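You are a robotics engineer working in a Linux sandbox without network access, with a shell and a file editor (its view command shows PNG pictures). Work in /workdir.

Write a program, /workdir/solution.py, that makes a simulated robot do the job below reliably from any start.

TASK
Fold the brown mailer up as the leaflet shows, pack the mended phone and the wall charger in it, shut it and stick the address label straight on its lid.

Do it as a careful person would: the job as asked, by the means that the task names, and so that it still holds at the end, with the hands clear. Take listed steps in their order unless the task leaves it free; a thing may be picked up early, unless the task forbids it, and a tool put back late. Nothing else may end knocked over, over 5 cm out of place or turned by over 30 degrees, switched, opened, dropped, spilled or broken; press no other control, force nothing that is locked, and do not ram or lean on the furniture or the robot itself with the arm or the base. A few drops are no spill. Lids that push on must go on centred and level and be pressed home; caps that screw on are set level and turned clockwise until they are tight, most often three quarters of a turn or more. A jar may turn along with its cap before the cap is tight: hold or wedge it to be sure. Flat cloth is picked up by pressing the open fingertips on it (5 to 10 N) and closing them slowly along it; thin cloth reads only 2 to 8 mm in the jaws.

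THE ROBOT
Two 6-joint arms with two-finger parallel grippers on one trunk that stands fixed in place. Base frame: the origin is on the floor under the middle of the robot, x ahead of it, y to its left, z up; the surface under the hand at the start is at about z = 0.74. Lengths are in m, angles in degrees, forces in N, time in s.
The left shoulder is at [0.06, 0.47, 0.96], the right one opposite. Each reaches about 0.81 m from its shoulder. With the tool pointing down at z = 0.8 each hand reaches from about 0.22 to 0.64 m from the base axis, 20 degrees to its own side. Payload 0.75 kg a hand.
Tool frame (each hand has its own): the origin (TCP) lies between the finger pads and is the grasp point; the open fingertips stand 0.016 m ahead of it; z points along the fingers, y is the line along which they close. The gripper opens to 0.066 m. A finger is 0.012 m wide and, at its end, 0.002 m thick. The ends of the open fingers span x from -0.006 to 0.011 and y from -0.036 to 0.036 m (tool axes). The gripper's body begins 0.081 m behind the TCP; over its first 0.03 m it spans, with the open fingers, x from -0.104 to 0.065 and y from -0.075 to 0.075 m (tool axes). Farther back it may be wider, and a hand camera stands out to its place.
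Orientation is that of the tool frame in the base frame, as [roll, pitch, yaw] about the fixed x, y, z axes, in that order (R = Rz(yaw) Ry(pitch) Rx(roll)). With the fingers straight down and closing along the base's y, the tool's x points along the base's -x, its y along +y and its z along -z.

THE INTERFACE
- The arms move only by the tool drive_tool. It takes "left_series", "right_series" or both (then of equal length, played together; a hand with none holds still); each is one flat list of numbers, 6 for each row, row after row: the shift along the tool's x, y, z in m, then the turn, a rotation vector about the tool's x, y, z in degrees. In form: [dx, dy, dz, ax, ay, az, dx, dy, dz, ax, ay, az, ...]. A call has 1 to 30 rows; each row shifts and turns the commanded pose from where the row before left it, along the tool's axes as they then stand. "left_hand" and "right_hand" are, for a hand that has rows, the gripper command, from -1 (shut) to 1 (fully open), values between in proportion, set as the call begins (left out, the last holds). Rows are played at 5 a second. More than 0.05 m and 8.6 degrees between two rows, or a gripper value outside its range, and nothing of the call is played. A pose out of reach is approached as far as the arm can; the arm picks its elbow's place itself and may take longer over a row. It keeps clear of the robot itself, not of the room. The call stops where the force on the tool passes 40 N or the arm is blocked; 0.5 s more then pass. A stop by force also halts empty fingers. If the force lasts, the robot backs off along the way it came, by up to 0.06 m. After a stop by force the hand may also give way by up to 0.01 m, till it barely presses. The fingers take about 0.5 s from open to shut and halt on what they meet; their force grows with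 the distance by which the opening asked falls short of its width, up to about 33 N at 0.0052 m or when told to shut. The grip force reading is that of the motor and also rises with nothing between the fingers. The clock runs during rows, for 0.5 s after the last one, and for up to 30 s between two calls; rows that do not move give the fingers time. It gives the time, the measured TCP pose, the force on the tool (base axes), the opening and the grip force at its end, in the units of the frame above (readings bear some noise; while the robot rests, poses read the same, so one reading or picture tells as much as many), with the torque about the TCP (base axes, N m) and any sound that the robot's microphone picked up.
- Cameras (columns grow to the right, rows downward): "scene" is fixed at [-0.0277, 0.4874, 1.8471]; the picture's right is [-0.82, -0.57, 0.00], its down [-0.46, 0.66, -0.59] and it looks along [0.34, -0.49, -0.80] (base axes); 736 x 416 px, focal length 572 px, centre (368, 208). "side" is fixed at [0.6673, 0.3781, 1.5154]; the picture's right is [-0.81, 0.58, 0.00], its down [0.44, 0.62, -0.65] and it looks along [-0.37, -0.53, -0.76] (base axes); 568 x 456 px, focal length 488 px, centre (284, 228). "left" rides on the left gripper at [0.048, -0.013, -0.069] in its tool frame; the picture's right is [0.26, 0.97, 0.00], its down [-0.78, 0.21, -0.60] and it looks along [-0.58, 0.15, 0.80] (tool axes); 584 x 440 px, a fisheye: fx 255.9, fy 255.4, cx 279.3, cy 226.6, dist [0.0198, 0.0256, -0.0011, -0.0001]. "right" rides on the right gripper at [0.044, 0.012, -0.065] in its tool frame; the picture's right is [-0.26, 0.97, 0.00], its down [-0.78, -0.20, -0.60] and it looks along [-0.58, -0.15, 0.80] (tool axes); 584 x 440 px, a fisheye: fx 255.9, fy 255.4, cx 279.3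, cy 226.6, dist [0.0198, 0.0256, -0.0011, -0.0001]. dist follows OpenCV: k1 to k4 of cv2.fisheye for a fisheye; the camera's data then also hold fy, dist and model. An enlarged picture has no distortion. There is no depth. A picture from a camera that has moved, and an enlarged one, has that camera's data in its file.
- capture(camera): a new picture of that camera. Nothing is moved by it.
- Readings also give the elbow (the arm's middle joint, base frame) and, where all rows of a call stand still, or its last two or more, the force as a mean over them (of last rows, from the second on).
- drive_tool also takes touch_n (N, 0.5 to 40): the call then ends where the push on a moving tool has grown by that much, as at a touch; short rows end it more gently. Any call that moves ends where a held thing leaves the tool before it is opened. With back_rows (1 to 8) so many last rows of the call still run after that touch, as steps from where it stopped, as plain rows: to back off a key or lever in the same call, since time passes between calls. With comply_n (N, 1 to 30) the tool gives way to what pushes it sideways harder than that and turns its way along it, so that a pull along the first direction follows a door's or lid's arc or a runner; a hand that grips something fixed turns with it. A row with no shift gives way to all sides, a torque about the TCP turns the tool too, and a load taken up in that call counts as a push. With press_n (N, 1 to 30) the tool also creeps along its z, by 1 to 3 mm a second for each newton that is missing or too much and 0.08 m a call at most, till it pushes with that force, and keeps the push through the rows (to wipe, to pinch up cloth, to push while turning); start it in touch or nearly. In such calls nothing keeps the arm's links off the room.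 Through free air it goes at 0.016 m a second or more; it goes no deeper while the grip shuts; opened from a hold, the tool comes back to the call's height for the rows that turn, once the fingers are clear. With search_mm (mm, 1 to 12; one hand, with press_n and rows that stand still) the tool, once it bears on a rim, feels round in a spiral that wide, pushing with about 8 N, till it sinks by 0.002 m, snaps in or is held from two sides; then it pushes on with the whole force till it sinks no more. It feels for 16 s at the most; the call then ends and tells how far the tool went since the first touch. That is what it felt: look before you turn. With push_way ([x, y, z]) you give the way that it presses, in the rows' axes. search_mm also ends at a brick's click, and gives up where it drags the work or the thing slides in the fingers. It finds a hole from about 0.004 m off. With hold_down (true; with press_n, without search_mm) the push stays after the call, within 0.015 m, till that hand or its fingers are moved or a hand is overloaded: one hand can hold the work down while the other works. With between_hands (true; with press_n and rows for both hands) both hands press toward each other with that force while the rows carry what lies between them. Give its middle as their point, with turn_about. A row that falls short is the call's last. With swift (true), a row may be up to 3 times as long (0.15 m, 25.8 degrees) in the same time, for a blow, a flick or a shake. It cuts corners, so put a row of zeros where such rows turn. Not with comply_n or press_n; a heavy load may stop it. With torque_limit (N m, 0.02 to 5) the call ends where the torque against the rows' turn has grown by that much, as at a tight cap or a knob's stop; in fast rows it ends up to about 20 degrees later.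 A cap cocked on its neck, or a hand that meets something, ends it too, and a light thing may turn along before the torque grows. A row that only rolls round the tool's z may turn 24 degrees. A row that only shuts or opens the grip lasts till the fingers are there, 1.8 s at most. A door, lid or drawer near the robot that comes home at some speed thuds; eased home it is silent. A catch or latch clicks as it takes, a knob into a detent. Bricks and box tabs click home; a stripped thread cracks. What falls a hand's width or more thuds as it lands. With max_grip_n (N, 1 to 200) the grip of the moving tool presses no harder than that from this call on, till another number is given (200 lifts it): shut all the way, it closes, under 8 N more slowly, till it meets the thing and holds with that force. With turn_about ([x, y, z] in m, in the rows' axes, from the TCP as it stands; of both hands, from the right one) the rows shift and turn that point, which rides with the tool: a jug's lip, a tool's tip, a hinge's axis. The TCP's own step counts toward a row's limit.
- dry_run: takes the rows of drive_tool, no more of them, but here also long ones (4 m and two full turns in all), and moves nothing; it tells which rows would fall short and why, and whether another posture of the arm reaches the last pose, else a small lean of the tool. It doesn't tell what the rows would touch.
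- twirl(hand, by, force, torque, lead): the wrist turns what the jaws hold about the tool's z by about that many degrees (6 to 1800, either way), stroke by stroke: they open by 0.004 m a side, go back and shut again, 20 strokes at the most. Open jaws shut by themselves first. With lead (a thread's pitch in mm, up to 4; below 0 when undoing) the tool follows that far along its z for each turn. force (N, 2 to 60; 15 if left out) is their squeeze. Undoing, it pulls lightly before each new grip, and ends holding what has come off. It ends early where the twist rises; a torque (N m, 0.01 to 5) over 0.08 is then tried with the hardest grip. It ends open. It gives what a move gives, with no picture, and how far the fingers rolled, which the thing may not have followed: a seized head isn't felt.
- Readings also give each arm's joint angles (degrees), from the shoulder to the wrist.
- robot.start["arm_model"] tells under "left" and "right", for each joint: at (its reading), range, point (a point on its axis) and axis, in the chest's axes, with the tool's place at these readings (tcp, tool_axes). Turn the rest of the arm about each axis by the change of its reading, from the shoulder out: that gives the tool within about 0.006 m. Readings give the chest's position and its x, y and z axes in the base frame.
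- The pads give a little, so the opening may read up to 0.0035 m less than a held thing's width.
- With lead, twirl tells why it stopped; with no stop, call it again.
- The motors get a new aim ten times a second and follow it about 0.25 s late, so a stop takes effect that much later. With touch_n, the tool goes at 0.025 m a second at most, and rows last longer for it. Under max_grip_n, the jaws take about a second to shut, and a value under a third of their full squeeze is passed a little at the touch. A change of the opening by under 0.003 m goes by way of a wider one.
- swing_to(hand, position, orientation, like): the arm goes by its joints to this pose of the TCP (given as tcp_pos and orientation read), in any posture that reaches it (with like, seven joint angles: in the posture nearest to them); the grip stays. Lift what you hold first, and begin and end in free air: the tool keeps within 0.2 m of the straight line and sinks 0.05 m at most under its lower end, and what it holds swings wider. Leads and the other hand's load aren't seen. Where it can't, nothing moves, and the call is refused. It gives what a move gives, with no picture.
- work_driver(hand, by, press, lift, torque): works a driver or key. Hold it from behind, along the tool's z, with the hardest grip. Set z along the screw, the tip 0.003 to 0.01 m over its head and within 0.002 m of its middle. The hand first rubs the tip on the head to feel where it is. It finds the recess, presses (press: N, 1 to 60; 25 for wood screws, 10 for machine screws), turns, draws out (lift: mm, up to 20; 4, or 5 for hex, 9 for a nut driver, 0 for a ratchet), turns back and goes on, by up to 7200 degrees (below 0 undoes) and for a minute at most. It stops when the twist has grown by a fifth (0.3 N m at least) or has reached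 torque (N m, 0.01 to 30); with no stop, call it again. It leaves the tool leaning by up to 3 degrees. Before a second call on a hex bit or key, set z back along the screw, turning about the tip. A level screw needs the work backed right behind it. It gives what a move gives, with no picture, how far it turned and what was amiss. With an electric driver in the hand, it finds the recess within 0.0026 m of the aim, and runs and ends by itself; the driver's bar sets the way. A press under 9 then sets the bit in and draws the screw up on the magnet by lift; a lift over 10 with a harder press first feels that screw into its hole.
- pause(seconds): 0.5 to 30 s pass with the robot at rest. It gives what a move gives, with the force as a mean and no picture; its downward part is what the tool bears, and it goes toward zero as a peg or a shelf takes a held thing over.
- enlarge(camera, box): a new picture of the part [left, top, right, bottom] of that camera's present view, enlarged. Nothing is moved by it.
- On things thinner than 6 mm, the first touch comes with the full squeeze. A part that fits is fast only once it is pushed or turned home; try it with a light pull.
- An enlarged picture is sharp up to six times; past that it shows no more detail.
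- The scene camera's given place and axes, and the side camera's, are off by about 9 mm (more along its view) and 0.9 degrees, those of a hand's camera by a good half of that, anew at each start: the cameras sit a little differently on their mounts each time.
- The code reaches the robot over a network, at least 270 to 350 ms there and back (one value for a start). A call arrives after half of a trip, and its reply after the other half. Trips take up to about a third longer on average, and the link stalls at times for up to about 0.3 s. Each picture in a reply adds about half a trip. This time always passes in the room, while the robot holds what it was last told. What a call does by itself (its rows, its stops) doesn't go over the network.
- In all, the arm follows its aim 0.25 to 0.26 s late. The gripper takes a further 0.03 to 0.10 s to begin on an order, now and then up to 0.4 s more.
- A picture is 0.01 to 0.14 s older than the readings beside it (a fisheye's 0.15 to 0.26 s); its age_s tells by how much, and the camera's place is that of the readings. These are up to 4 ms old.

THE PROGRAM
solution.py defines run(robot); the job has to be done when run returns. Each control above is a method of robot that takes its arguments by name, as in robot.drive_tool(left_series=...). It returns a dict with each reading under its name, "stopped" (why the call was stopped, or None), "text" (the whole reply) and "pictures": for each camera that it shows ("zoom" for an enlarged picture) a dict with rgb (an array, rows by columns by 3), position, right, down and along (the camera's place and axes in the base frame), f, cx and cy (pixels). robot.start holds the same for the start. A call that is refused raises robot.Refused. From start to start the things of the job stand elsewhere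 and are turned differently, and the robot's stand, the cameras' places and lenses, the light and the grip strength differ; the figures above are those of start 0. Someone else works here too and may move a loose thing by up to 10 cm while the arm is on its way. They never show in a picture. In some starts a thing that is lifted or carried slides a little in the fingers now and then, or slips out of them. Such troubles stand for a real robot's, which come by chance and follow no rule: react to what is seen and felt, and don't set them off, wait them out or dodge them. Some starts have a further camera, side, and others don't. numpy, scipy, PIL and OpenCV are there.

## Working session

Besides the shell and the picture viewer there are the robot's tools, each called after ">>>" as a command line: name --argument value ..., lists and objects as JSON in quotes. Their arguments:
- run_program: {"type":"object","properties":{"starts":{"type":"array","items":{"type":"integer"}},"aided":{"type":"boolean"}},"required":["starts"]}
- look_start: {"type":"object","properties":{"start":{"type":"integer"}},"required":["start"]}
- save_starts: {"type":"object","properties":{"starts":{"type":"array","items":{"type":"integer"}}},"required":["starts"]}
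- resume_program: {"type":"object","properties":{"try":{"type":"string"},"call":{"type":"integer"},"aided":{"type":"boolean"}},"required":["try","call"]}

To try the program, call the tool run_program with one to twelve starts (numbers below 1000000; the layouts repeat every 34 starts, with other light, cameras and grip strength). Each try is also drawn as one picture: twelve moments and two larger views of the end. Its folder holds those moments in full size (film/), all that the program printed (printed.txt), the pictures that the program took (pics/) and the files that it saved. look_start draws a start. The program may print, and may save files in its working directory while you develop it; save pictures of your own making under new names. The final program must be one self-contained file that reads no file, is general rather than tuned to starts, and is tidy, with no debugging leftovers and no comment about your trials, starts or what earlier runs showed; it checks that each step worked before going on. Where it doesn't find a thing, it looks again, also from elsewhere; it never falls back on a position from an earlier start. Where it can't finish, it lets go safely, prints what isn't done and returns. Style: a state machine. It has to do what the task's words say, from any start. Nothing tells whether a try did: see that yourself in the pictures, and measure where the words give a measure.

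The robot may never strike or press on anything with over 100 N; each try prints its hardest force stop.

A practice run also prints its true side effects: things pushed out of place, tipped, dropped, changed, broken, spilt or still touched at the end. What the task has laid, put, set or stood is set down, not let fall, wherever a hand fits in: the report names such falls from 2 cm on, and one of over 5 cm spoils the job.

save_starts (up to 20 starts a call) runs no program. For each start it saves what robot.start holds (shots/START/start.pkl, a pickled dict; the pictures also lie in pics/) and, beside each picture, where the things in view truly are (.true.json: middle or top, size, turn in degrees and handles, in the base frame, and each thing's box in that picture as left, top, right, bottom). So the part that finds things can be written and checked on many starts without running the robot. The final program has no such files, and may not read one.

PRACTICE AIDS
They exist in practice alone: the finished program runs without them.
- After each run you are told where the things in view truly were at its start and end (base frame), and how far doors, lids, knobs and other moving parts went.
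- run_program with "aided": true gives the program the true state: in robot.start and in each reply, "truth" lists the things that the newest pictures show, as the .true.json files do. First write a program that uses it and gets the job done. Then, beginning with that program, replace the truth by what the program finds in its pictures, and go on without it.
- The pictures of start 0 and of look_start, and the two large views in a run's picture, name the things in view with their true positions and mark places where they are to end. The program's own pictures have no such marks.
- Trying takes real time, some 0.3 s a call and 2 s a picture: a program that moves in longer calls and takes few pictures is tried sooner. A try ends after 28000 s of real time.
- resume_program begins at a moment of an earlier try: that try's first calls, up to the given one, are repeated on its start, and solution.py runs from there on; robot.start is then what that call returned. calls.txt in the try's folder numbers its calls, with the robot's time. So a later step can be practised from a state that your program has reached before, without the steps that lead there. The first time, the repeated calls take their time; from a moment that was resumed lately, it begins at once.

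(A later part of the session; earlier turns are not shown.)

```bash
cd /workdir; mkdir -p tools view; python3 - <<'E'
import pickle, json, numpy as np, cv2
for i in range(34):
    th={}
    for c in ['scene','right','left','side']:
        try: d=json.load(open(f'shots/{i}/pics/000_{c}.true.json'))
        except: continue
        for x in d['things']: th[x['name']]=x
    s=pickle.load(open(f'shots/{i}/start.pkl','rb'))
    def f(n):
        x=th.get(n)
        if not x: return n+' -'
        return f"{x.get('centre',x.get('top'))} {x['size']} {x['yaw']}"
    print(i,'M',f('brown mailer'),'| in',th['brown mailer inside']['size'])
    print('    P',f('mended phone'),'C',f('wall charger'))
    print('    L',f('address label'),'F',f('label feeder'), [n for n in th if not n.startswith('brown') and n not in('mended phone','wall charger','address label','label feeder')])
ims=[]
for i in range(34):
    s=pickle.load(open(f'shots/{i}/start.pkl','rb'))
    im=s['pictures']['scene']['rgb'][:,:,::-1].copy()
    im=cv2.resize(im,(640,362))
    cv2.putText(im,str(i),(5,25),0,0.9,(0,0,255),2)
    ims.append(im)
ims+= [ims[0]*0]*2
for k in range(3):
    cv2.imwrite(f'view/scenes{k}.png',np.vstack([np.hstack(ims[k*12+r*3:k*12+r*3+3]) for r in range(4)]))
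E
```

```text
0 M [0.319, -0.069, 0.741] [0.176, 0.103, 0.003] -73.0 | in [0.132, 0.076]
    P [0.405, -0.342, 0.748] [0.112, 0.049, 0.016] 44.0 C [0.541, -0.329, 0.749] [0.069, 0.035, 0.018] -3.0
    L [0.442, 0.202, 0.815] [0.052, 0.074, 0.0] -89.0 F [0.488, 0.203, 0.777] [0.12, 0.118, 0.075] -89.0 []
1 M [0.284, -0.06, 0.741] [0.176, 0.103, 0.003] -121.0 | in [0.132, 0.076]
    P [0.5, -0.343, 0.748] [0.112, 0.049, 0.016] -34.0 C [0.548, -0.237, 0.749] [0.069, 0.035, 0.018] 43.0
    L [0.437, 0.163, 0.815] [0.052, 0.074, 0.0] -104.0 F [0.482, 0.152, 0.777] [0.12, 0.118, 0.075] -104.0 []
2 M [0.282, -0.103, 0.741] [0.176, 0.103, 0.003] -105.0 | in [0.132, 0.076]
    P [0.392, -0.324, 0.748] [0.112, 0.049, 0.016] 95.0 C [0.51, -0.336, 0.749] [0.069, 0.035, 0.018] -77.0
    L [0.496, 0.185, 0.815] [0.052, 0.074, 0.0] -59.0 F label feeder - []
3 M [0.228, 0.034, 0.741] [0.176, 0.103, 0.003] -93.0 | in [0.132, 0.076]
    P [0.292, -0.219, 0.748] [0.112, 0.049, 0.016] -177.0 C [0.46, -0.187, 0.749] [0.069, 0.035, 0.018] -36.0
    L [0.344, 0.391, 0.815] [0.052, 0.074, 0.0] -109.0 F label feeder - []
4 M [0.281, 0.053, 0.741] [0.176, 0.103, 0.003] -85.0 | in [0.132, 0.076]
    P [0.529, -0.189, 0.748] [0.112, 0.049, 0.016] -73.0 C [0.42, -0.156, 0.749] [0.069, 0.035, 0.018] 143.0
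    L [0.391, 0.344, 0.815] [0.052, 0.074, 0.0] -58.0 F label feeder - []
5 M [0.341, 0.058, 0.741] [0.176, 0.103, 0.003] -97.0 | in [0.132, 0.076]
    P [0.395, -0.243, 0.748] [0.112, 0.049, 0.016] -25.0 C [0.519, -0.161, 0.749] [0.069, 0.035, 0.018] 23.0
    L [0.522, 0.232, 0.815] [0.052, 0.074, 0.0] -72.0 F label feeder - []
6 M [0.294, -0.075, 0.741] [0.176, 0.103, 0.003] -101.0 | in [0.132, 0.076]
    P [0.556, -0.274, 0.748] [0.112, 0.049, 0.016] 102.0 C [0.453, -0.272, 0.749] [0.069, 0.035, 0.018] -8.0
    L [0.497, 0.265, 0.815] [0.052, 0.074, 0.0] -94.0 F label feeder - []
7 M [0.352, -0.017, 0.741] [0.176, 0.103, 0.003] -78.0 | in [0.132, 0.076]
    P [0.341, -0.314, 0.748] [0.112, 0.049, 0.016] -42.0 C [0.603, -0.201, 0.749] [0.069, 0.035, 0.018] -128.0
    L [0.427, 0.257, 0.815] [0.052, 0.074, 0.0] -67.0 F [0.469, 0.275, 0.777] [0.12, 0.118, 0.075] -67.0 []
8 M [0.339, -0.042, 0.741] [0.176, 0.103, 0.003] -66.0 | in [0.132, 0.076]
    P [0.315, -0.344, 0.748] [0.112, 0.049, 0.016] 1.0 C [0.467, -0.293, 0.749] [0.069, 0.035, 0.018] -91.0
    L [0.376, 0.211, 0.815] [0.052, 0.074, 0.0] -90.0 F [0.422, 0.211, 0.777] [0.12, 0.118, 0.075] -90.0 []
9 M [0.317, -0.05, 0.741] [0.176, 0.103, 0.003] -101.0 | in [0.132, 0.076]
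    P [0.291, -0.351, 0.748] [0.112, 0.049, 0.016] 130.0 C [0.452, -0.292, 0.749] [0.069, 0.035, 0.018] 128.0
    L [0.407, 0.222, 0.815] [0.052, 0.074, 0.0] -101.0 F label feeder - []
10 M [0.368, -0.037, 0.741] [0.176, 0.103, 0.003] -118.0 | in [0.132, 0.076]
    P [0.266, -0.357, 0.748] [0.112, 0.049, 0.016] 131.0 C [0.46, -0.309, 0.749] [0.069, 0.035, 0.018] 10.0
    L [0.488, 0.237, 0.815] [0.052, 0.074, 0.0] -113.0 F label feeder - []
11 M [0.342, 0.056, 0.741] [0.176, 0.103, 0.003] -122.0 | in [0.132, 0.076]
    P [0.316, -0.169, 0.748] [0.112, 0.049, 0.016] -169.0 C [0.52, -0.215, 0.749] [0.069, 0.035, 0.018] 89.0
    L [0.522, 0.369, 0.815] [0.052, 0.074, 0.0] -91.0 F label feeder - []
12 M [0.332, -0.066, 0.741] [0.176, 0.103, 0.003] -85.0 | in [0.132, 0.076]
    P [0.288, -0.341, 0.748] [0.112, 0.049, 0.016] -37.0 C [0.555, -0.262, 0.749] [0.069, 0.035, 0.018] -54.0
    L [0.515, 0.187, 0.815] [0.052, 0.074, 0.0] -56.0 F label feeder - []
13 M [0.266, 0.059, 0.741] [0.176, 0.103, 0.003] -66.0 | in [0.132, 0.076]
    P [0.369, -0.254, 0.748] [0.112, 0.049, 0.016] 151.0 C [0.45, -0.099, 0.749] [0.069, 0.035, 0.018] 131.0
    L [0.38, 0.339, 0.815] [0.052, 0.074, 0.0] -99.0 F [0.425, 0.332, 0.777] [0.12, 0.118, 0.075] -99.0 []
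14 M [0.258, -0.043, 0.741] [0.176, 0.103, 0.003] -64.0 | in [0.132, 0.076]
    P [0.436, -0.263, 0.748] [0.112, 0.049, 0.016] -8.0 C [0.546, -0.189, 0.749] [0.069, 0.035, 0.018] 106.0
    L [0.397, 0.292, 0.815] [0.052, 0.074, 0.0] -104.0 F label feeder - []
15 M [0.313, -0.032, 0.741] [0.176, 0.103, 0.003] -73.0 | in [0.132, 0.076]
    P [0.365, -0.313, 0.748] [0.112, 0.049, 0.016] 23.0 C [0.466, -0.257, 0.749] [0.069, 0.035, 0.018] -103.0
    L [0.465, 0.258, 0.815] [0.052, 0.074, 0.0] -124.0 F label feeder - []
16 M [0.295, -0.048, 0.741] [0.176, 0.103, 0.003] -98.0 | in [0.132, 0.076]
    P [0.319, -0.294, 0.748] [0.112, 0.049, 0.016] -142.0 C [0.547, -0.26, 0.749] [0.069, 0.035, 0.018] -151.0
    L [0.44, 0.191, 0.815] [0.052, 0.074, 0.0] -61.0 F label feeder - []
17 M [0.359, 0.051, 0.741] [0.176, 0.103, 0.003] -109.0 | in [0.132, 0.076]
    P [0.436, -0.238, 0.748] [0.112, 0.049, 0.016] 45.0 C [0.543, -0.18, 0.749] [0.069, 0.035, 0.018] -61.0
    L [0.506, 0.243, 0.815] [0.052, 0.074, 0.0] -67.0 F label feeder - []
18 M [0.375, -0.084, 0.741] [0.176, 0.103, 0.003] -73.0 | in [0.132, 0.076]
    P [0.535, -0.222, 0.748] [0.112, 0.049, 0.016] 179.0 C [0.575, -0.31, 0.749] [0.069, 0.035, 0.018] 132.0
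    L [0.474, 0.218, 0.815] [0.052, 0.074, 0.0] -101.0 F label feeder - []
19 M [0.249, -0.016, 0.741] [0.176, 0.103, 0.003] -67.0 | in [0.132, 0.076]
    P [0.404, -0.241, 0.748] [0.112, 0.049, 0.016] -69.0 C [0.524, -0.295, 0.749] [0.069, 0.035, 0.018] -96.0
    L [0.448, 0.251, 0.815] [0.052, 0.074, 0.0] -98.0 F label feeder - []
20 M [0.328, -0.099, 0.741] [0.176, 0.103, 0.003] -87.0 | in [0.132, 0.076]
    P [0.372, -0.411, 0.748] [0.112, 0.049, 0.016] -74.0 C [0.603, -0.334, 0.749] [0.069, 0.035, 0.018] -174.0
    L [0.509, 0.166, 0.815] [0.052, 0.074, 0.0] -91.0 F label feeder - []
21 M [0.344, 0.116, 0.741] [0.176, 0.103, 0.003] -75.0 | in [0.132, 0.076]
    P [0.364, -0.207, 0.748] [0.112, 0.049, 0.016] 154.0 C [0.577, -0.181, 0.749] [0.069, 0.035, 0.018] 173.0
    L [0.553, 0.33, 0.815] [0.052, 0.074, 0.0] -118.0 F label feeder - []
22 M [0.286, 0.028, 0.741] [0.176, 0.103, 0.003] -82.0 | in [0.132, 0.076]
    P [0.325, -0.262, 0.748] [0.112, 0.049, 0.016] -119.0 C [0.53, -0.127, 0.749] [0.069, 0.035, 0.018] 90.0
    L [0.462, 0.247, 0.815] [0.052, 0.074, 0.0] -94.0 F label feeder - []
23 M [0.349, -0.022, 0.741] [0.176, 0.103, 0.003] -64.0 | in [0.132, 0.076]
    P [0.435, -0.309, 0.748] [0.112, 0.049, 0.016] 180.0 C [0.546, -0.17, 0.749] [0.069, 0.035, 0.018] -55.0
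    L [0.523, 0.216, 0.815] [0.052, 0.074, 0.0] -95.0 F label feeder - []
24 M [0.369, 0.116, 0.741] [0.176, 0.103, 0.003] -75.0 | in [0.132, 0.076]
    P [0.517, -0.171, 0.748] [0.112, 0.049, 0.016] 97.0 C [0.604, -0.118, 0.749] [0.069, 0.035, 0.018] -90.0
    L [0.603, 0.337, 0.815] [0.052, 0.074, 0.0] -87.0 F label feeder - []
25 M [0.326, 0.076, 0.741] [0.176, 0.103, 0.003] -74.0 | in [0.132, 0.076]
    P [0.239, -0.21, 0.748] [0.112, 0.049, 0.016] -55.0 C [0.514, -0.084, 0.749] [0.069, 0.035, 0.018] -16.0
    L [0.391, 0.346, 0.815] [0.052, 0.074, 0.0] -95.0 F [0.437, 0.342, 0.777] [0.12, 0.118, 0.075] -95.0 []
26 M [0.33, 0.104, 0.741] [0.176, 0.103, 0.003] -72.0 | in [0.132, 0.076]
    P [0.514, -0.165, 0.748] [0.112, 0.049, 0.016] -127.0 C [0.268, -0.194, 0.749] [0.069, 0.035, 0.018] 112.0
    L [0.521, 0.394, 0.815] [0.052, 0.074, 0.0] -109.0 F label feeder - []
27 M [0.239, -0.124, 0.741] [0.176, 0.103, 0.003] -74.0 | in [0.132, 0.076]
    P [0.395, -0.434, 0.748] [0.112, 0.049, 0.016] -163.0 C [0.49, -0.226, 0.749] [0.069, 0.035, 0.018] -155.0
    L [0.426, 0.151, 0.815] [0.052, 0.074, 0.0] -60.0 F label feeder - []
28 M [0.239, -0.154, 0.741] [0.176, 0.103, 0.003] -100.0 | in [0.132, 0.076]
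    P [0.408, -0.379, 0.748] [0.112, 0.049, 0.016] -121.0 C [0.545, -0.272, 0.749] [0.069, 0.035, 0.018] 22.0
    L [0.515, 0.225, 0.815] [0.052, 0.074, 0.0] -112.0 F label feeder - []
29 M [0.348, -0.023, 0.741] [0.176, 0.103, 0.003] -84.0 | in [0.132, 0.076]
    P [0.405, -0.279, 0.748] [0.112, 0.049, 0.016] -131.0 C [0.567, -0.271, 0.749] [0.069, 0.035, 0.018] 137.0
    L [0.441, 0.298, 0.815] [0.052, 0.074, 0.0] -117.0 F label feeder - []
30 M [0.334, 0.017, 0.741] [0.176, 0.103, 0.003] -121.0 | in [0.132, 0.076]
    P [0.229, -0.25, 0.748] [0.112, 0.049, 0.016] -76.0 C [0.5, -0.245, 0.749] [0.069, 0.035, 0.018] 91.0
    L [0.373, 0.344, 0.815] [0.052, 0.074, 0.0] -89.0 F label feeder - []
31 M [0.346, -0.044, 0.741] [0.176, 0.103, 0.003] -67.0 | in [0.132, 0.076]
    P [0.53, -0.29, 0.748] [0.112, 0.049, 0.016] 50.0 C [0.593, -0.172, 0.749] [0.069, 0.035, 0.018] -29.0
    L [0.47, 0.244, 0.815] [0.052, 0.074, 0.0] -109.0 F label feeder - []
32 M [0.322, 0.082, 0.741] [0.176, 0.103, 0.003] -68.0 | in [0.132, 0.076]
    P [0.328, -0.198, 0.748] [0.112, 0.049, 0.016] 121.0 C [0.526, -0.126, 0.749] [0.069, 0.035, 0.018] 10.0
    L [0.471, 0.284, 0.815] [0.052, 0.074, 0.0] -55.0 F [0.508, 0.311, 0.777] [0.12, 0.118, 0.075] -55.0 []
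33 M [0.29, -0.122, 0.741] [0.176, 0.103, 0.003] -105.0 | in [0.132, 0.076]
    P [0.423, -0.327, 0.748] [0.112, 0.049, 0.016] -154.0 C [0.607, -0.334, 0.749] [0.069, 0.035, 0.018] 57.0
    L [0.413, 0.18, 0.815] [0.052, 0.074, 0.0] -81.0 F [0.459, 0.188, 0.777] [0.12, 0.118, 0.075] -81.0 []
```

View /workdir/view/scenes0.png

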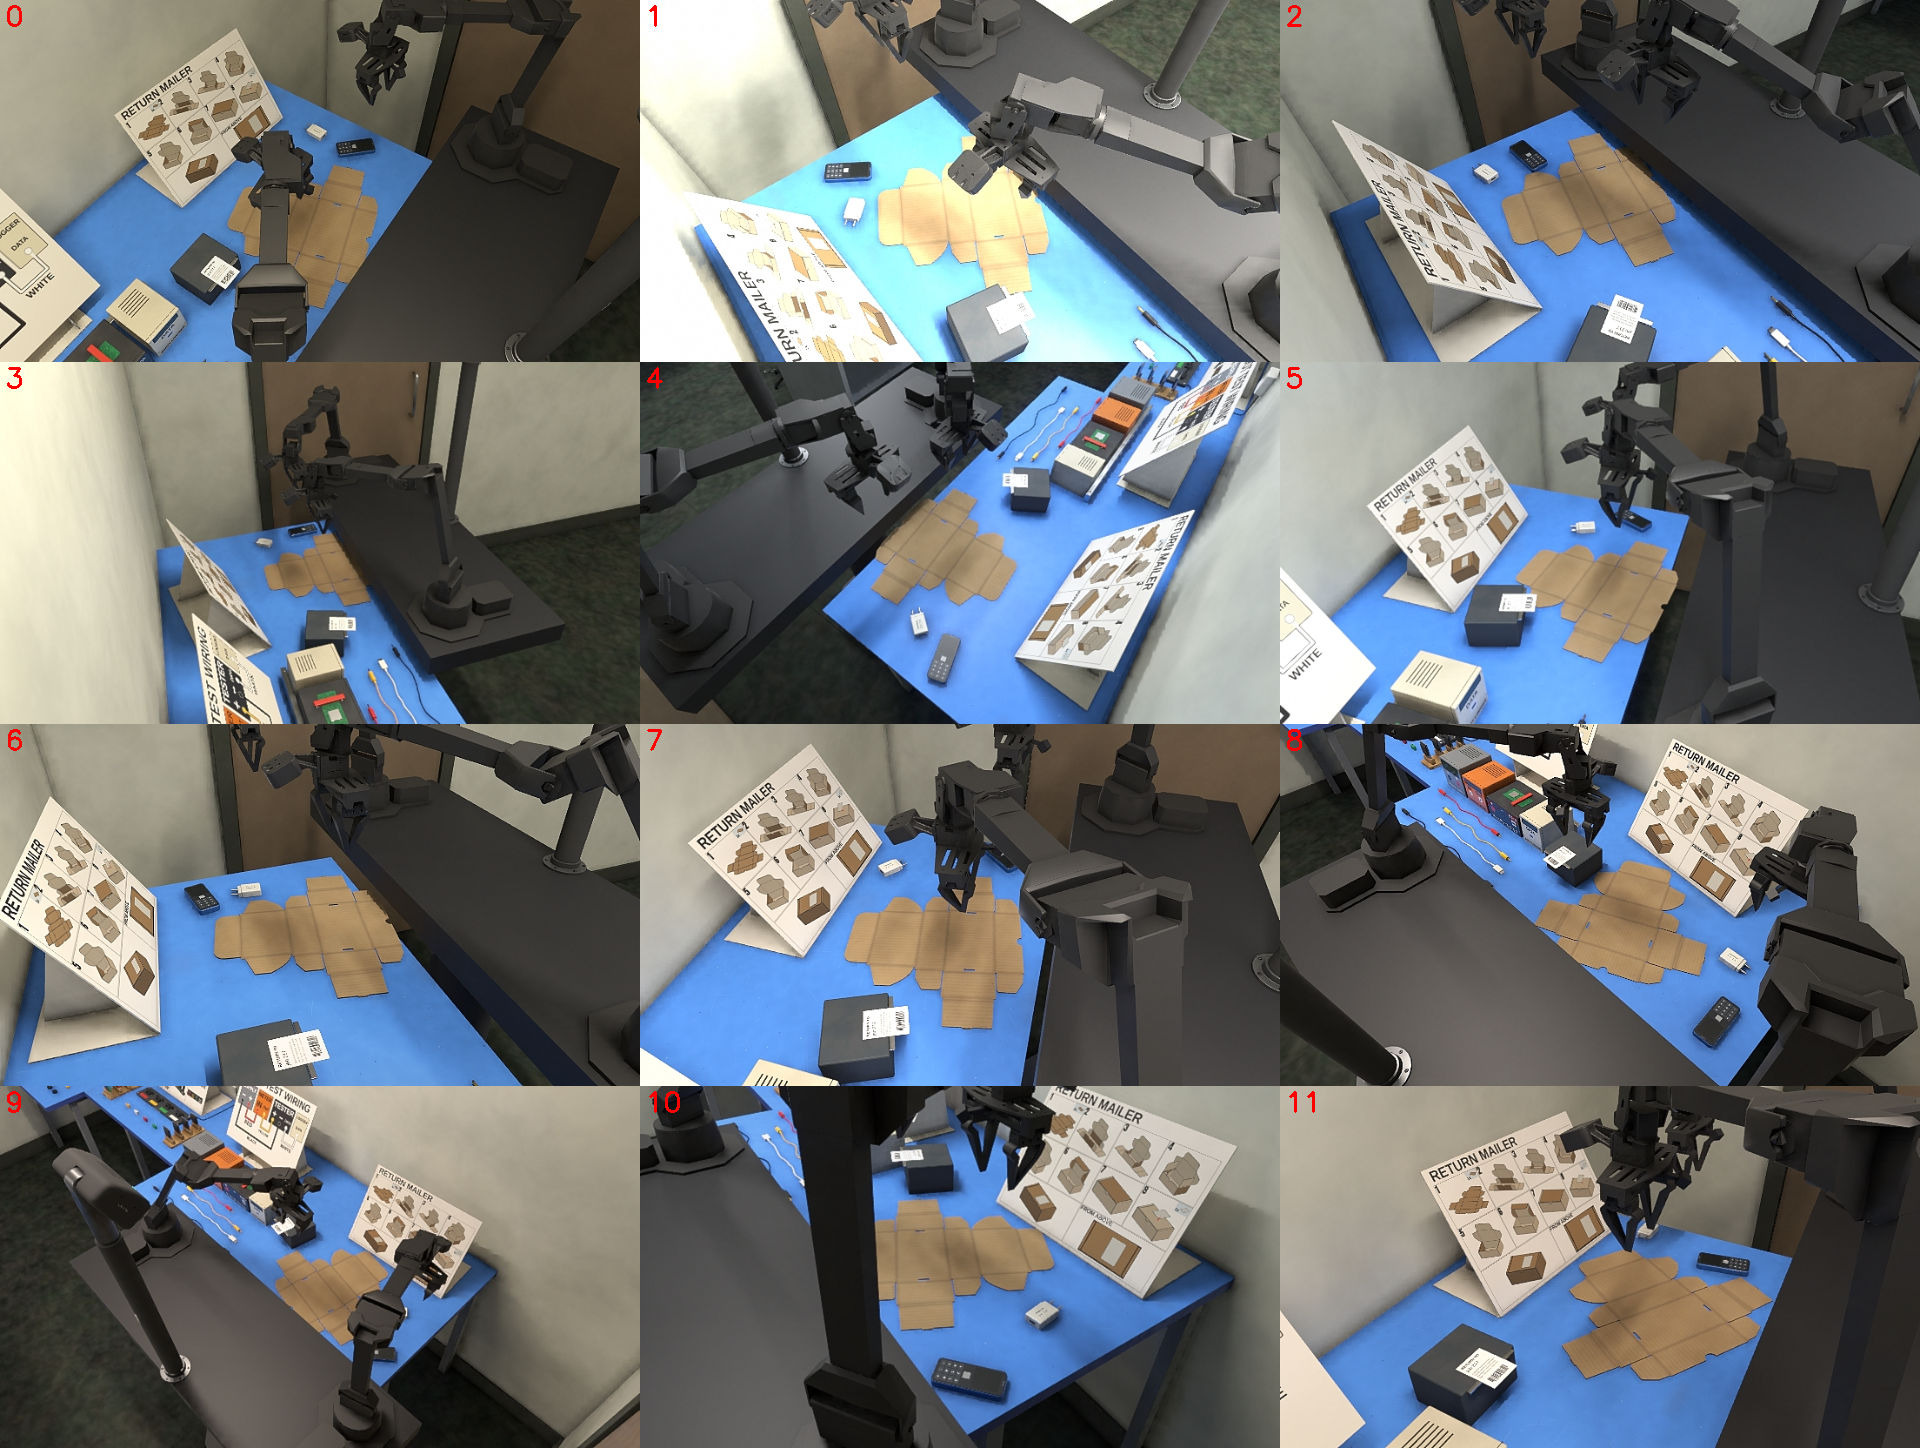

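```bash
cd /workdir; cat > solution.py <<'E'
import numpy as np
def run(robot):
    r=robot.enlarge(camera='scene', box=[395,10,650,200]); print(r['text'])
    for b in ([400,20,530,110],[480,30,610,120],[410,80,540,170],[480,90,610,180]):
        r=robot.enlarge(camera='scene', box=b)
    r=robot.enlarge(camera='scene', box=[290,155,500,315])
    r=robot.enlarge(camera='scene', box=[260,115,350,200])
    print({k:(v.shape if k=='rgb' else v) for k,v in r['pictures']['zoom'].items()})
    print([a for a in dir(robot) if not a.startswith('_')])
E
```

```text
(no output)
```

>>> run_program --starts '[8]' --aided true

```text
start 8: the program ran to its end; ended at 4 s after 7 calls; force stops 0; side effects: none; picture: runs/003_start8/film.png
truly, at the start (base frame, m): brown mailer middle [0.339, -0.042, 0.741], turned -66.0 degrees; mended phone middle [0.315, -0.344, 0.748], turned 1.0 degrees; brown mailer inside top [0.343, -0.04, 0.743], turned -66.0 degrees; wall charger middle [0.467, -0.293, 0.749], turned -91.0 degrees; address label middle [0.376, 0.211, 0.815], turned -90.0 degrees; brown mailer left back ear middle [0.368, 0.089, 0.741], turned to 0.0 degrees (shut 90.0, open 0.0); brown mailer left outer wall middle [0.291, 0.066, 0.741], turned to -0.0 degrees (shut 90.0, open 0.0); brown mailer left wall top middle [0.278, 0.096, 0.741], turned to -0.0 degrees (shut 90.0, open 0.0); brown mailer left inner wall middle [0.265, 0.125, 0.741], turned to -0.0 degrees (shut 90.0, open 0.0); label feeder middle [0.422, 0.211, 0.777], turned -90.0 degrees; brown mailer left lid wing middle [0.446, 0.113, 0.741], turned to 0.0 degrees (shut 90.0, open 0.0); brown mailer right inner wall middle [0.413, -0.209, 0.741], turned to -0.0 degrees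 (shut 90.0, open 0.0); brown mailer back wall middle [0.413, -0.009, 0.741], turned to -0.0 degrees (shut 90.0, open 0.0); brown mailer left front ear middle [0.223, 0.024, 0.741], turned to -0.0 degrees (shut 90.0, open 0.0); brown mailer right wall top middle [0.4, -0.18, 0.741], turned to -0.0 degrees (shut 90.0, open 0.0); brown mailer lid middle [0.486, 0.023, 0.741], turned to -0.0 degrees (shut 90.0, open 0.0)
truly, at the end (base frame, m): brown mailer middle [0.339, -0.042, 0.741], turned -66.0 degrees; mended phone middle [0.315, -0.344, 0.748], turned 1.0 degrees; brown mailer inside top [0.343, -0.04, 0.743], turned -66.0 degrees; wall charger middle [0.467, -0.293, 0.749], turned -91.0 degrees; address label middle [0.376, 0.211, 0.815], turned -90.0 degrees; brown mailer left back ear middle [0.368, 0.089, 0.741], turned to 0.0 degrees (shut 90.0, open 0.0); brown mailer left outer wall middle [0.291, 0.066, 0.741], turned to -0.0 degrees (shut 90.0, open 0.0); brown mailer left wall top middle [0.278, 0.096, 0.741], turned to -0.0 degrees (shut 90.0, open 0.0); brown mailer left inner wall middle [0.265, 0.125, 0.741], turned to -0.0 degrees (shut 90.0, open 0.0); label feeder middle [0.422, 0.211, 0.777], turned -90.0 degrees; brown mailer left lid wing middle [0.446, 0.113, 0.741], turned to 0.0 degrees (shut 90.0, open 0.0); brown mailer right inner wall middle [0.413, -0.209, 0.741], turned to -0.0 degrees (shut 90.0, open 0.0); brown mailer back wall middle [0.413, -0.009, 0.741], turned to -0.0 degrees (shut 90.0, open 0.0); brown mailer left front ear middle [0.223, 0.024, 0.741], turned to -0.0 degrees (shut 90.0, open 0.0); brown mailer right wall top middle [0.4, -0.18, 0.741], turned to -0.0 degrees (shut 90.0, open 0.0); brown mailer lid middle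 [0.486, 0.023, 0.741], turned to -0.0 degrees (shut 90.0, open 0.0)
truly, parts that move: brown mailer left back ear turns from 90 (shut) to 0 (open) degrees: 0 at the start, 0 to 0 on the way, 0 at the end; brown mailer left outer wall turns from 90 (shut) to 0 (open) degrees: -0 at the start, -0 to -0 on the way, -0 at the end; brown mailer left wall top turns from 90 (shut) to 0 (open) degrees: -0 at the start, -0 to -0 on the way, -0 at the end; brown mailer left inner wall turns from 90 (shut) to 0 (open) degrees: -0 at the start, -0 to -0 on the way, -0 at the end; brown mailer left lid wing turns from 90 (shut) to 0 (open) degrees: 0 at the start, 0 to 0 on the way, 0 at the end; brown mailer right inner wall turns from 90 (shut) to 0 (open) degrees: -0 at the start, -0 to -0 on the way, -0 at the end; brown mailer back wall turns from 90 (shut) to 0 (open) degrees: -0 at the start, -0 to -0 on the way, -0 at the end; brown mailer left front ear turns from 90 (shut) to 0 (open) degrees: -0 at the start, -0 to -0 on the way, -0 at the end
2.19 times; it has an f, cx and cy of its own
{'position': array([-0.0859, -0.4274,  1.5317]), 'right': array([ 0.7025, -0.7117,  0.    ]), 'down': array([-0.5431, -0.5361, -0.6462]), 'along': array([ 0.4599,  0.454 , -0.7632]), 'f': 2219.0, 'cx': 676.3, 'cy': 455.2, 'age_s': 0.094, 'rgb': (416, 736, 3)}
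['Refused', 'start']
```

```bash
cd /workdir; ls -R runs | head -60; cat runs/003_start8/calls.txt; cat runs/003_start8/printed.txt
```

```text
runs:
003_start8

runs/003_start8:
calls.txt
film
film.png
pics
printed.txt
solution.py

runs/003_start8/film:
00_0s.png
01_0s.png
02_0s.png
03_0s.png
04_0s.png
05_0s.png
06_4s.png
07_4s.png
08_4s.png
09_4s.png
10_4s.png
11_4s.png

runs/003_start8/pics:
000_left.json
000_left.png
000_right.json
000_right.png
000_scene.json
000_scene.png
000_side.json
000_side.png
001_zoom.json
001_zoom.png
002_zoom.json
002_zoom.png
003_zoom.json
003_zoom.png
004_zoom.json
004_zoom.png
005_zoom.json
005_zoom.png
006_zoom.json
006_zoom.png
007_zoom.json
007_zoom.png
1 0.2 s enlarge
2 0.8 s enlarge
3 1.4 s enlarge
4 1.9 s enlarge
5 2.4 s enlarge
6 3.0 s enlarge
7 3.5 s enlarge
2.19 times; it has an f, cx and cy of its own
{'position': array([-0.0859, -0.4274,  1.5317]), 'right': array([ 0.7025, -0.7117,  0.    ]), 'down': array([-0.5431, -0.5361, -0.6462]), 'along': array([ 0.4599,  0.454 , -0.7632]), 'f': 2219.0, 'cx': 676.3, 'cy': 455.2, 'age_s': 0.094, 'rgb': (416, 736, 3)}
['Refused', 'start']
```

View /workdir/runs/003_start8/pics/001_zoom.png

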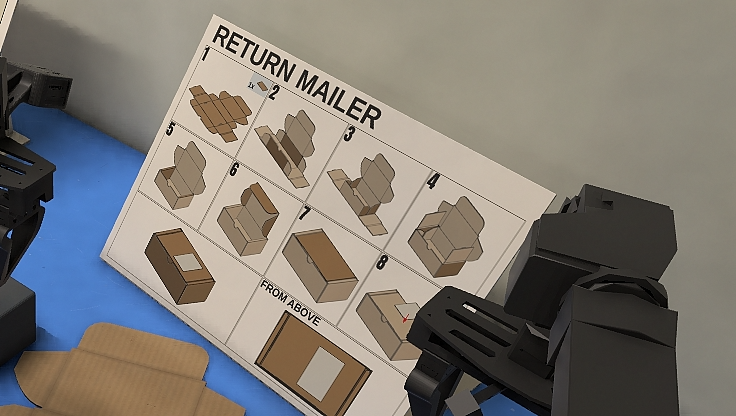

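```bash
cd /workdir; python3 - <<'E'
import cv2,numpy as np
ims=[cv2.imread(f'runs/003_start8/pics/00{i}_zoom.png') for i in range(2,8)]
cv2.imwrite('view/a.png',np.vstack([np.hstack(ims[i:i+2]) for i in (0,2,4)]))
E
```

```text
(no output)
```

View /workdir/view/a.png

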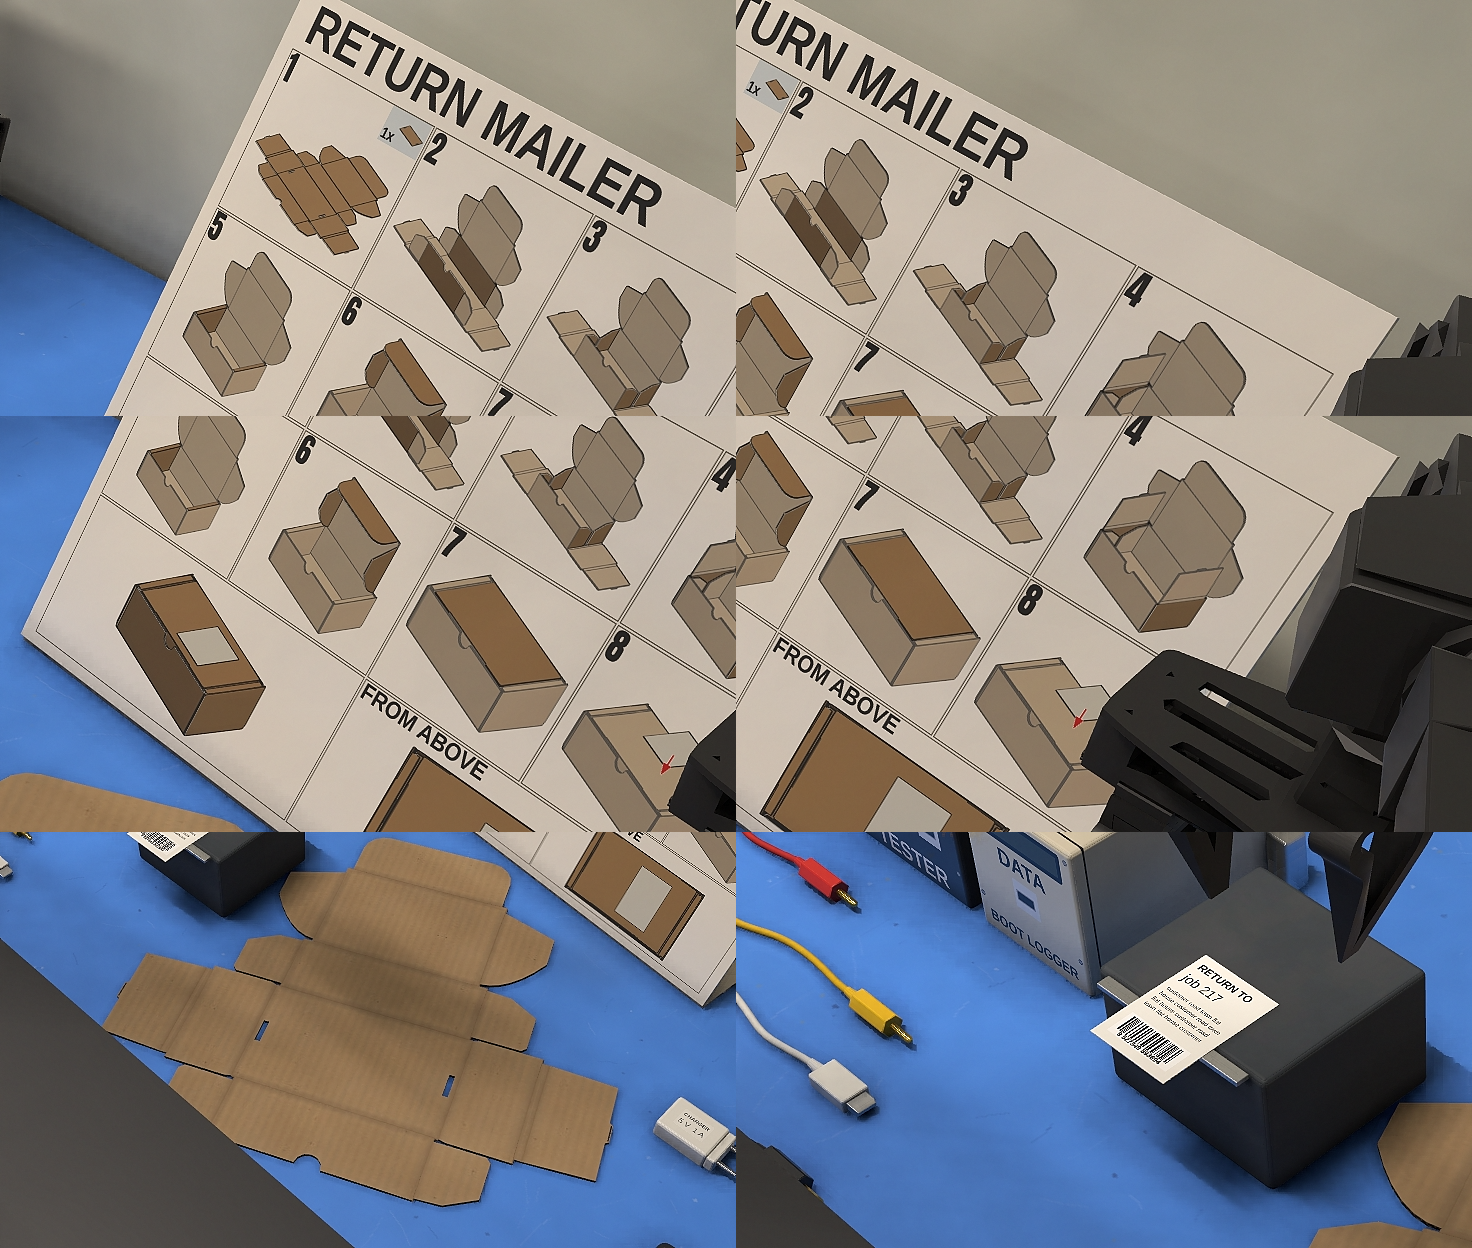

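```bash
cd /workdir; cat > solution.py <<'E'
import numpy as np, pickle
def proj(c,p):
    d=np.array(p)-c['position']
    z=d@c['along']
    return np.array([c['cx']+c['f']*(d@c['right'])/z, c['cy']+c['f']*(d@c['down'])/z])
def run(robot):
    s=robot.start
    print(s['truth'])
    out=[]
    th={t['name']:t for t in (s['truth'] if isinstance(s['truth'],list) else s['truth']['things'])}
    m=th['brown mailer']
    a=np.radians(m['yaw']); ex=np.array([np.cos(a),np.sin(a),0]); ey=np.array([-np.sin(a),np.cos(a),0])
    c=s['pictures']['scene']
    for u,v,w in [(0,0.07,130),(-.14,0,62),(.14,0,62),(-.08,-.07,62),(.08,-.07,62),(-.08,.08,62),(.08,.08,62),(-.07,.19,62),(.07,.19,62)]:
        q=proj(c,np.array(m['centre'])+u*ex+v*ey)
        r=robot.enlarge(camera='scene',box=[int(q[0]-w*1.4),int(q[1]-w*.8),int(q[0]+w*1.4),int(q[1]+w*.8)])
        out.append(r)
        print(r['truth'] if 'truth' in r else None)
    pickle.dump((s,out),open('zooms.pkl','wb'))
    for b in ([45,20,290,245],[50,70,200,160],[130,40,280,130],[50,130,200,220],[130,100,280,190]):
        robot.enlarge(camera='scene',box=b)
E
```

```text
(no output)
```

>>> run_program --starts '[7,6]' --aided true

```text
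start 7: the program ran to its end; ended at 8 s after 14 calls; force stops 0; side effects: none; picture: runs/004_start7/film.png
truly, at the start (base frame, m): brown mailer middle [0.352, -0.017, 0.741], turned -78.0 degrees; mended phone middle [0.341, -0.314, 0.748], turned -42.0 degrees; brown mailer inside top [0.356, -0.016, 0.743], turned -78.0 degrees; wall charger middle [0.603, -0.201, 0.749], turned -128.0 degrees; address label middle [0.427, 0.257, 0.815], turned -67.0 degrees; brown mailer left outer wall middle [0.327, 0.099, 0.741], turned to -0.0 degrees (shut 90.0, open 0.0); brown mailer left wall top middle [0.32, 0.131, 0.741], turned to -0.0 degrees (shut 90.0, open 0.0); brown mailer left back ear middle [0.407, 0.105, 0.741], turned to 0.0 degrees (shut 90.0, open 0.0); brown mailer left inner wall middle [0.313, 0.162, 0.741], turned to -0.0 degrees (shut 90.0, open 0.0); brown mailer left front ear middle [0.251, 0.071, 0.741], turned to -0.0 degrees (shut 90.0, open 0.0); brown mailer back wall middle [0.431, 0.001, 0.741], turned to -0.0 degrees (shut 90.0, open 0.0); brown mailer front wall middle [0.273, -0.034, 0.741], turned to 0.0 degrees (shut 90.0, open 0.0); brown mailer left lid wing middle [0.488, 0.114, 0.741], turned to 0.0 degrees (shut 90.0, open 0.0); brown mailer lid middle [0.509, 0.018, 0.741], turned to -0.0 degrees (shut 90.0, open 0.0); label feeder middle [0.469, 0.275, 0.777], turned -67.0 degrees; brown mailer right front ear middle [0.297, -0.139, 0.741], turned to -0.0 degrees (shut 90.0, open 0.0)
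truly, at the end (base frame, m): brown mailer middle [0.352, -0.017, 0.741], turned -78.0 degrees; mended phone middle [0.341, -0.314, 0.748], turned -42.0 degrees; brown mailer inside top [0.356, -0.016, 0.743], turned -78.0 degrees; wall charger middle [0.603, -0.201, 0.749], turned -128.0 degrees; address label middle [0.427, 0.257, 0.815], turned -67.0 degrees; brown mailer left outer wall middle [0.327, 0.099, 0.741], turned to -0.0 degrees (shut 90.0, open 0.0); brown mailer left wall top middle [0.32, 0.131, 0.741], turned to -0.0 degrees (shut 90.0, open 0.0); brown mailer left back ear middle [0.407, 0.105, 0.741], turned to 0.0 degrees (shut 90.0, open 0.0); brown mailer left inner wall middle [0.313, 0.162, 0.741], turned to -0.0 degrees (shut 90.0, open 0.0); brown mailer left front ear middle [0.251, 0.071, 0.741], turned to -0.0 degrees (shut 90.0, open 0.0); brown mailer back wall middle [0.431, 0.001, 0.741], turned to -0.0 degrees (shut 90.0, open 0.0); brown mailer front wall middle [0.273, -0.034, 0.741], turned to 0.0 degrees (shut 90.0, open 0.0); brown mailer left lid wing middle [0.488, 0.114, 0.741], turned to 0.0 degrees (shut 90.0, open 0.0); brown mailer lid middle [0.509, 0.018, 0.741], turned to -0.0 degrees (shut 90.0, open 0.0); label feeder middle [0.469, 0.275, 0.777], turned -67.0 degrees; brown mailer right front ear middle [0.297, -0.139, 0.741], turned to -0.0 degrees (shut 90.0, open 0.0)
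truly, parts that move: brown mailer left outer wall turns from 90 (shut) to 0 (open) degrees: -0 at the start, -0 to -0 on the way, -0 at the end; brown mailer left wall top turns from 90 (shut) to 0 (open) degrees: -0 at the start, -0 to -0 on the way, -0 at the end; brown mailer left back ear turns from 90 (shut) to 0 (open) degrees: 0 at the start, 0 to 0 on the way, 0 at the end; brown mailer left inner wall turns from 90 (shut) to 0 (open) degrees: -0 at the start, -0 to -0 on the way, -0 at the end; brown mailer left front ear turns from 90 (shut) to 0 (open) degrees: -0 at the start, -0 to -0 on the way, -0 at the end; brown mailer back wall turns from 90 (shut) to 0 (open) degrees: -0 at the start, -0 to -0 on the way, -0 at the end; brown mailer front wall turns from 90 (shut) to 0 (open) degrees: 0 at the start, 0 to 0 on the way, 0 at the end; brown mailer left lid wing turns from 90 (shut) to 0 (open) degrees: 0 at the start, 0 to 0 on the way, 0 at the end
.0}, {'name': 'wall charger', 'centre': [0.603, -0.201, 0.749], 'size': [0.069, 0.035, 0.018], 'yaw': -128.0, 'tilt': 0, 'foot_top_z': [0.74, 0.758]}, {'name': 'address label', 'centre': [0.427, 0.257, 0.815], 'size': [0.052, 0.074, 0.0], 'yaw': -67.0, 'tilt': 0, 'foot_top_z': [0.815, 0.816]}, {'name': 'brown mailer left outer wall', 'centre': [0.327, 0.099, 0.741], 'moves': 'turns', 'axis': [0.98, 0.21, 0.0], 'pivot': [0.333, 0.07, 0.741], 'now': -0.0, 'shut_open': [90.0, 0.0]}, {'name': 'brown mailer left wall top', 'centre': [0.32, 0.131, 0.741], 'moves': 'turns', 'axis': [0.98, 0.21, 0.0], 'pivot': [0.32, 0.127, 0.741], 'now': -0.0, 'shut_open': [90.0, 0.0]}, {'name': 'brown mailer left back ear', 'centre': [0.407, 0.105, 0.741], 'handles': [[0.399, 0.121, 0.741]], 'moves': 'turns', 'axis': [0.98, 0.21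, 0.0], 'pivot': [0.414, 0.084, 0.741], 'now': 0.0, 'shut_open': [90.0, 0.0]}, {'name': 'brown mailer left inner wall', 'centre': [0.313, 0.162, 0.741], 'handles': [[0.308, 0.183, 0.741]], 'moves': 'turns', 'axis': [0.98, 0.21, 0.0], 'pivot': [0.319, 0.134, 0.741], 'now': -0.0, 'shut_open': [90.0, 0.0]}, {'name': 'brown mailer left front ear', 'centre': [0.251, 0.071, 0.741], 'handles': [[0.251, 0.089, 0.741]], 'moves': 'turns', 'axis': [0.98, 0.21, 0.0], 'pivot': [0.254, 0.049, 0.741], 'now': -0.0, 'shut_open': [90.0, 0.0]}, {'name': 'brown mailer back wall', 'centre': [0.431, 0.001, 0.741], 'moves': 'turns', 'axis': [0.21, -0.98, 0.0], 'pivot': [0.402, -0.006, 0.741], 'now': -0.0, 'shut_open': [90.0, 0.0]}, {'name': 'brown mailer front wall', 'centre': [0.273, -0.034, 0.741], 'moves': 'turns', 'axis': [-0.21, 0.98, 0.0], 'pivot': [0.302, -0.028, 0.741], 'now': 0.0, 'shut_open': [90.0, 0.0]}, {'name': 'brown mailer left lid wing', 'centre': [0.488, 0.114, 0.741], 'handles': [[0.493, 0.136, 0.741]], 'moves': 'turns', 'axis': [0.98, 0.21, 0.0], 'pivot': [0.49, 0.093, 0.741], 'now': 0.0, 'shut_open': [90.0, 0.0]}, {'name': 'brown mailer lid', 'centre': [0.509, 0.018, 0.741], 'moves': 'turns', 'axis': [0.21, -0.98, 0.0], 'pivot': [0.46, 0.007, 0.741], 'now': -0.0, 'shut_open': [90.0, 0.0]}, {'name': 'label feeder', 'centre': [0.469, 0.275, 0.777], 'size': [0.12, 0.118, 0.075], 'yaw': -67.0, 'tilt': 0, 'foot_top_z': [0.74, 0.815]}, {'name': 'brown mailer right front ear', 'centre': [0.297, -0.139, 0.741], 'handles': [[0.305, -0.154, 0.741]], 'moves': 'turns', 'axis': [-0.98, -0.21, 0.0], 'pivot': [0.29, -0.117, 0.741], 'now': -0.0, 'shut_open': [90.0, 0.0]}]

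start 6: the program ran to its end; ended at 7 s after 14 calls; force stops 0; side effects: none; picture: runs/004_start6/film.png
truly, at the start (base frame, m): brown mailer middle [0.294, -0.075, 0.741], turned -101.0 degrees; mended phone middle [0.556, -0.274, 0.748], turned 102.0 degrees; brown mailer inside top [0.298, -0.075, 0.743], turned -101.0 degrees; wall charger middle [0.453, -0.272, 0.749], turned -8.0 degrees; address label middle [0.497, 0.265, 0.815], turned -94.0 degrees; brown mailer left outer wall middle [0.317, 0.041, 0.741], turned to -0.0 degrees (shut 90.0, open 0.0); brown mailer left wall top middle [0.323, 0.073, 0.741], turned to -0.0 degrees (shut 90.0, open 0.0); brown mailer left back ear middle [0.393, 0.015, 0.741], turned to 0.0 degrees (shut 90.0, open 0.0); brown mailer left inner wall middle [0.329, 0.105, 0.741], turned to -0.0 degrees (shut 90.0, open 0.0); brown mailer left front ear middle [0.237, 0.046, 0.741], turned to -0.0 degrees (shut 90.0, open 0.0); brown mailer back wall middle [0.373, -0.09, 0.741], turned to -0.0 degrees (shut 90.0, open 0.0); brown mailer left lid wing middle [0.471, -0.009, 0.741], turned to 0.0 degrees (shut 90.0, open 0.0); brown mailer front wall middle [0.215, -0.059, 0.741], turned to 0.0 degrees (shut 90.0, open 0.0); brown mailer lid middle [0.451, -0.106, 0.741], turned to -0.0 degrees (shut 90.0, open 0.0); brown mailer right lid wing middle [0.432, -0.203, 0.741], turned to 0.0 degrees (shut 90.0, open 0.0); brown mailer right back ear middle [0.351, -0.195, 0.741], turned to 0.0 degrees (shut 90.0, open 0.0)
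truly, at the end (base frame, m): brown mailer middle [0.294, -0.075, 0.741], turned -101.0 degrees; mended phone middle [0.556, -0.274, 0.748], turned 102.0 degrees; brown mailer inside top [0.298, -0.075, 0.743], turned -101.0 degrees; wall charger middle [0.453, -0.272, 0.749], turned -8.0 degrees; address label middle [0.497, 0.265, 0.815], turned -94.0 degrees; brown mailer left outer wall middle [0.317, 0.041, 0.741], turned to -0.0 degrees (shut 90.0, open 0.0); brown mailer left back ear middle [0.393, 0.015, 0.741], turned to 0.0 degrees (shut 90.0, open 0.0); brown mailer left wall top middle [0.323, 0.073, 0.741], turned to -0.0 degrees (shut 90.0, open 0.0); brown mailer left inner wall middle [0.329, 0.105, 0.741], turned to -0.0 degrees (shut 90.0, open 0.0); brown mailer left front ear middle [0.237, 0.046, 0.741], turned to -0.0 degrees (shut 90.0, open 0.0); brown mailer back wall middle [0.373, -0.09, 0.741], turned to -0.0 degrees (shut 90.0, open 0.0); brown mailer left lid wing middle [0.471, -0.009, 0.741], turned to 0.0 degrees (shut 90.0, open 0.0); brown mailer front wall middle [0.215, -0.059, 0.741], turned to 0.0 degrees (shut 90.0, open 0.0); brown mailer lid middle [0.451, -0.106, 0.741], turned to -0.0 degrees (shut 90.0, open 0.0); brown mailer right lid wing middle [0.432, -0.203, 0.741], turned to 0.0 degrees (shut 90.0, open 0.0); brown mailer right back ear middle [0.351, -0.195, 0.741], turned to 0.0 degrees (shut 90.0, open 0.0)
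truly, parts that move: brown mailer left outer wall turns from 90 (shut) to 0 (open) degrees: -0 at the start, -0 to -0 on the way, -0 at the end; brown mailer left wall top turns from 90 (shut) to 0 (open) degrees: -0 at the start, -0 to -0 on the way, -0 at the end; brown mailer left back ear turns from 90 (shut) to 0 (open) degrees: 0 at the start, 0 to 0 on the way, 0 at the end; brown mailer left inner wall turns from 90 (shut) to 0 (open) degrees: -0 at the start, -0 to -0 on the way, -0 at the end; brown mailer left front ear turns from 90 (shut) to 0 (open) degrees: -0 at the start, -0 to -0 on the way, -0 at the end; brown mailer back wall turns from 90 (shut) to 0 (open) degrees: -0 at the start, -0 to -0 on the way, -0 at the end; brown mailer left lid wing turns from 90 (shut) to 0 (open) degrees: 0 at the start, 0 to 0 on the way, 0 at the end; brown mailer front wall turns from 90 (shut) to 0 (open) degrees: 0 at the start, 0 to 0 on the way, 0 at the end
, 0.018], 'yaw': -8.0, 'tilt': 0, 'foot_top_z': [0.74, 0.758]}, {'name': 'address label', 'centre': [0.497, 0.265, 0.815], 'size': [0.052, 0.074, 0.0], 'yaw': -94.0, 'tilt': 0, 'foot_top_z': [0.815, 0.816]}, {'name': 'brown mailer left outer wall', 'centre': [0.317, 0.041, 0.741], 'moves': 'turns', 'axis': [0.98, -0.2, 0.0], 'pivot': [0.311, 0.012, 0.741], 'now': -0.0, 'shut_open': [90.0, 0.0]}, {'name': 'brown mailer left back ear', 'centre': [0.393, 0.015, 0.741], 'handles': [[0.392, 0.033, 0.741]], 'moves': 'turns', 'axis': [0.98, -0.2, 0.0], 'pivot': [0.391, -0.007, 0.741], 'now': 0.0, 'shut_open': [90.0, 0.0]}, {'name': 'brown mailer left wall top', 'centre': [0.323, 0.073, 0.741], 'moves': 'turns', 'axis': [0.98, -0.2, 0.0], 'pivot': [0.323, 0.07, 0.741], 'now': -0.0, 'shut_open': [90.0, 0.0]}, {'name':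 'brown mailer left inner wall', 'centre': [0.329, 0.105, 0.741], 'handles': [[0.334, 0.126, 0.741]], 'moves': 'turns', 'axis': [0.98, -0.2, 0.0], 'pivot': [0.324, 0.077, 0.741], 'now': -0.0, 'shut_open': [90.0, 0.0]}, {'name': 'brown mailer left front ear', 'centre': [0.237, 0.046, 0.741], 'handles': [[0.244, 0.062, 0.741]], 'moves': 'turns', 'axis': [0.98, -0.2, 0.0], 'pivot': [0.23, 0.025, 0.741], 'now': -0.0, 'shut_open': [90.0, 0.0]}, {'name': 'brown mailer back wall', 'centre': [0.373, -0.09, 0.741], 'moves': 'turns', 'axis': [-0.2, -0.98, 0.0], 'pivot': [0.344, -0.085, 0.741], 'now': -0.0, 'shut_open': [90.0, 0.0]}, {'name': 'brown mailer left lid wing', 'centre': [0.471, -0.009, 0.741], 'handles': [[0.485, 0.009, 0.741]], 'moves': 'turns', 'axis': [0.98, -0.2, 0.0], 'pivot': [0.465, -0.03, 0.741], 'now': 0.0, 'shut_open': [90.0, 0.0]}, {'name': 'brown mailer front wall', 'centre': [0.215, -0.059, 0.741], 'moves': 'turns', 'axis': [0.2, 0.98, 0.0], 'pivot': [0.243, -0.065, 0.741], 'now': 0.0, 'shut_open': [90.0, 0.0]}, {'name': 'brown mailer lid', 'centre': [0.451, -0.106, 0.741], 'moves': 'turns', 'axis': [-0.2, -0.98, 0.0], 'pivot': [0.402, -0.096, 0.741], 'now': -0.0, 'shut_open': [90.0, 0.0]}, {'name': 'brown mailer right lid wing', 'centre': [0.432, -0.203, 0.741], 'handles': [[0.438, -0.225, 0.741]], 'moves': 'turns', 'axis': [-0.98, 0.2, 0.0], 'pivot': [0.435, -0.181, 0.741], 'now': 0.0, 'shut_open': [90.0, 0.0]}, {'name': 'brown mailer right back ear', 'centre': [0.351, -0.195, 0.741], 'handles': [[0.344, -0.211, 0.741]], 'moves': 'turns', 'axis': [-0.98, 0.2, 0.0], 'pivot': [0.357, -0.174, 0.741], 'now': 0.0, 'shut_open': [90.0, 0.0]}]
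```

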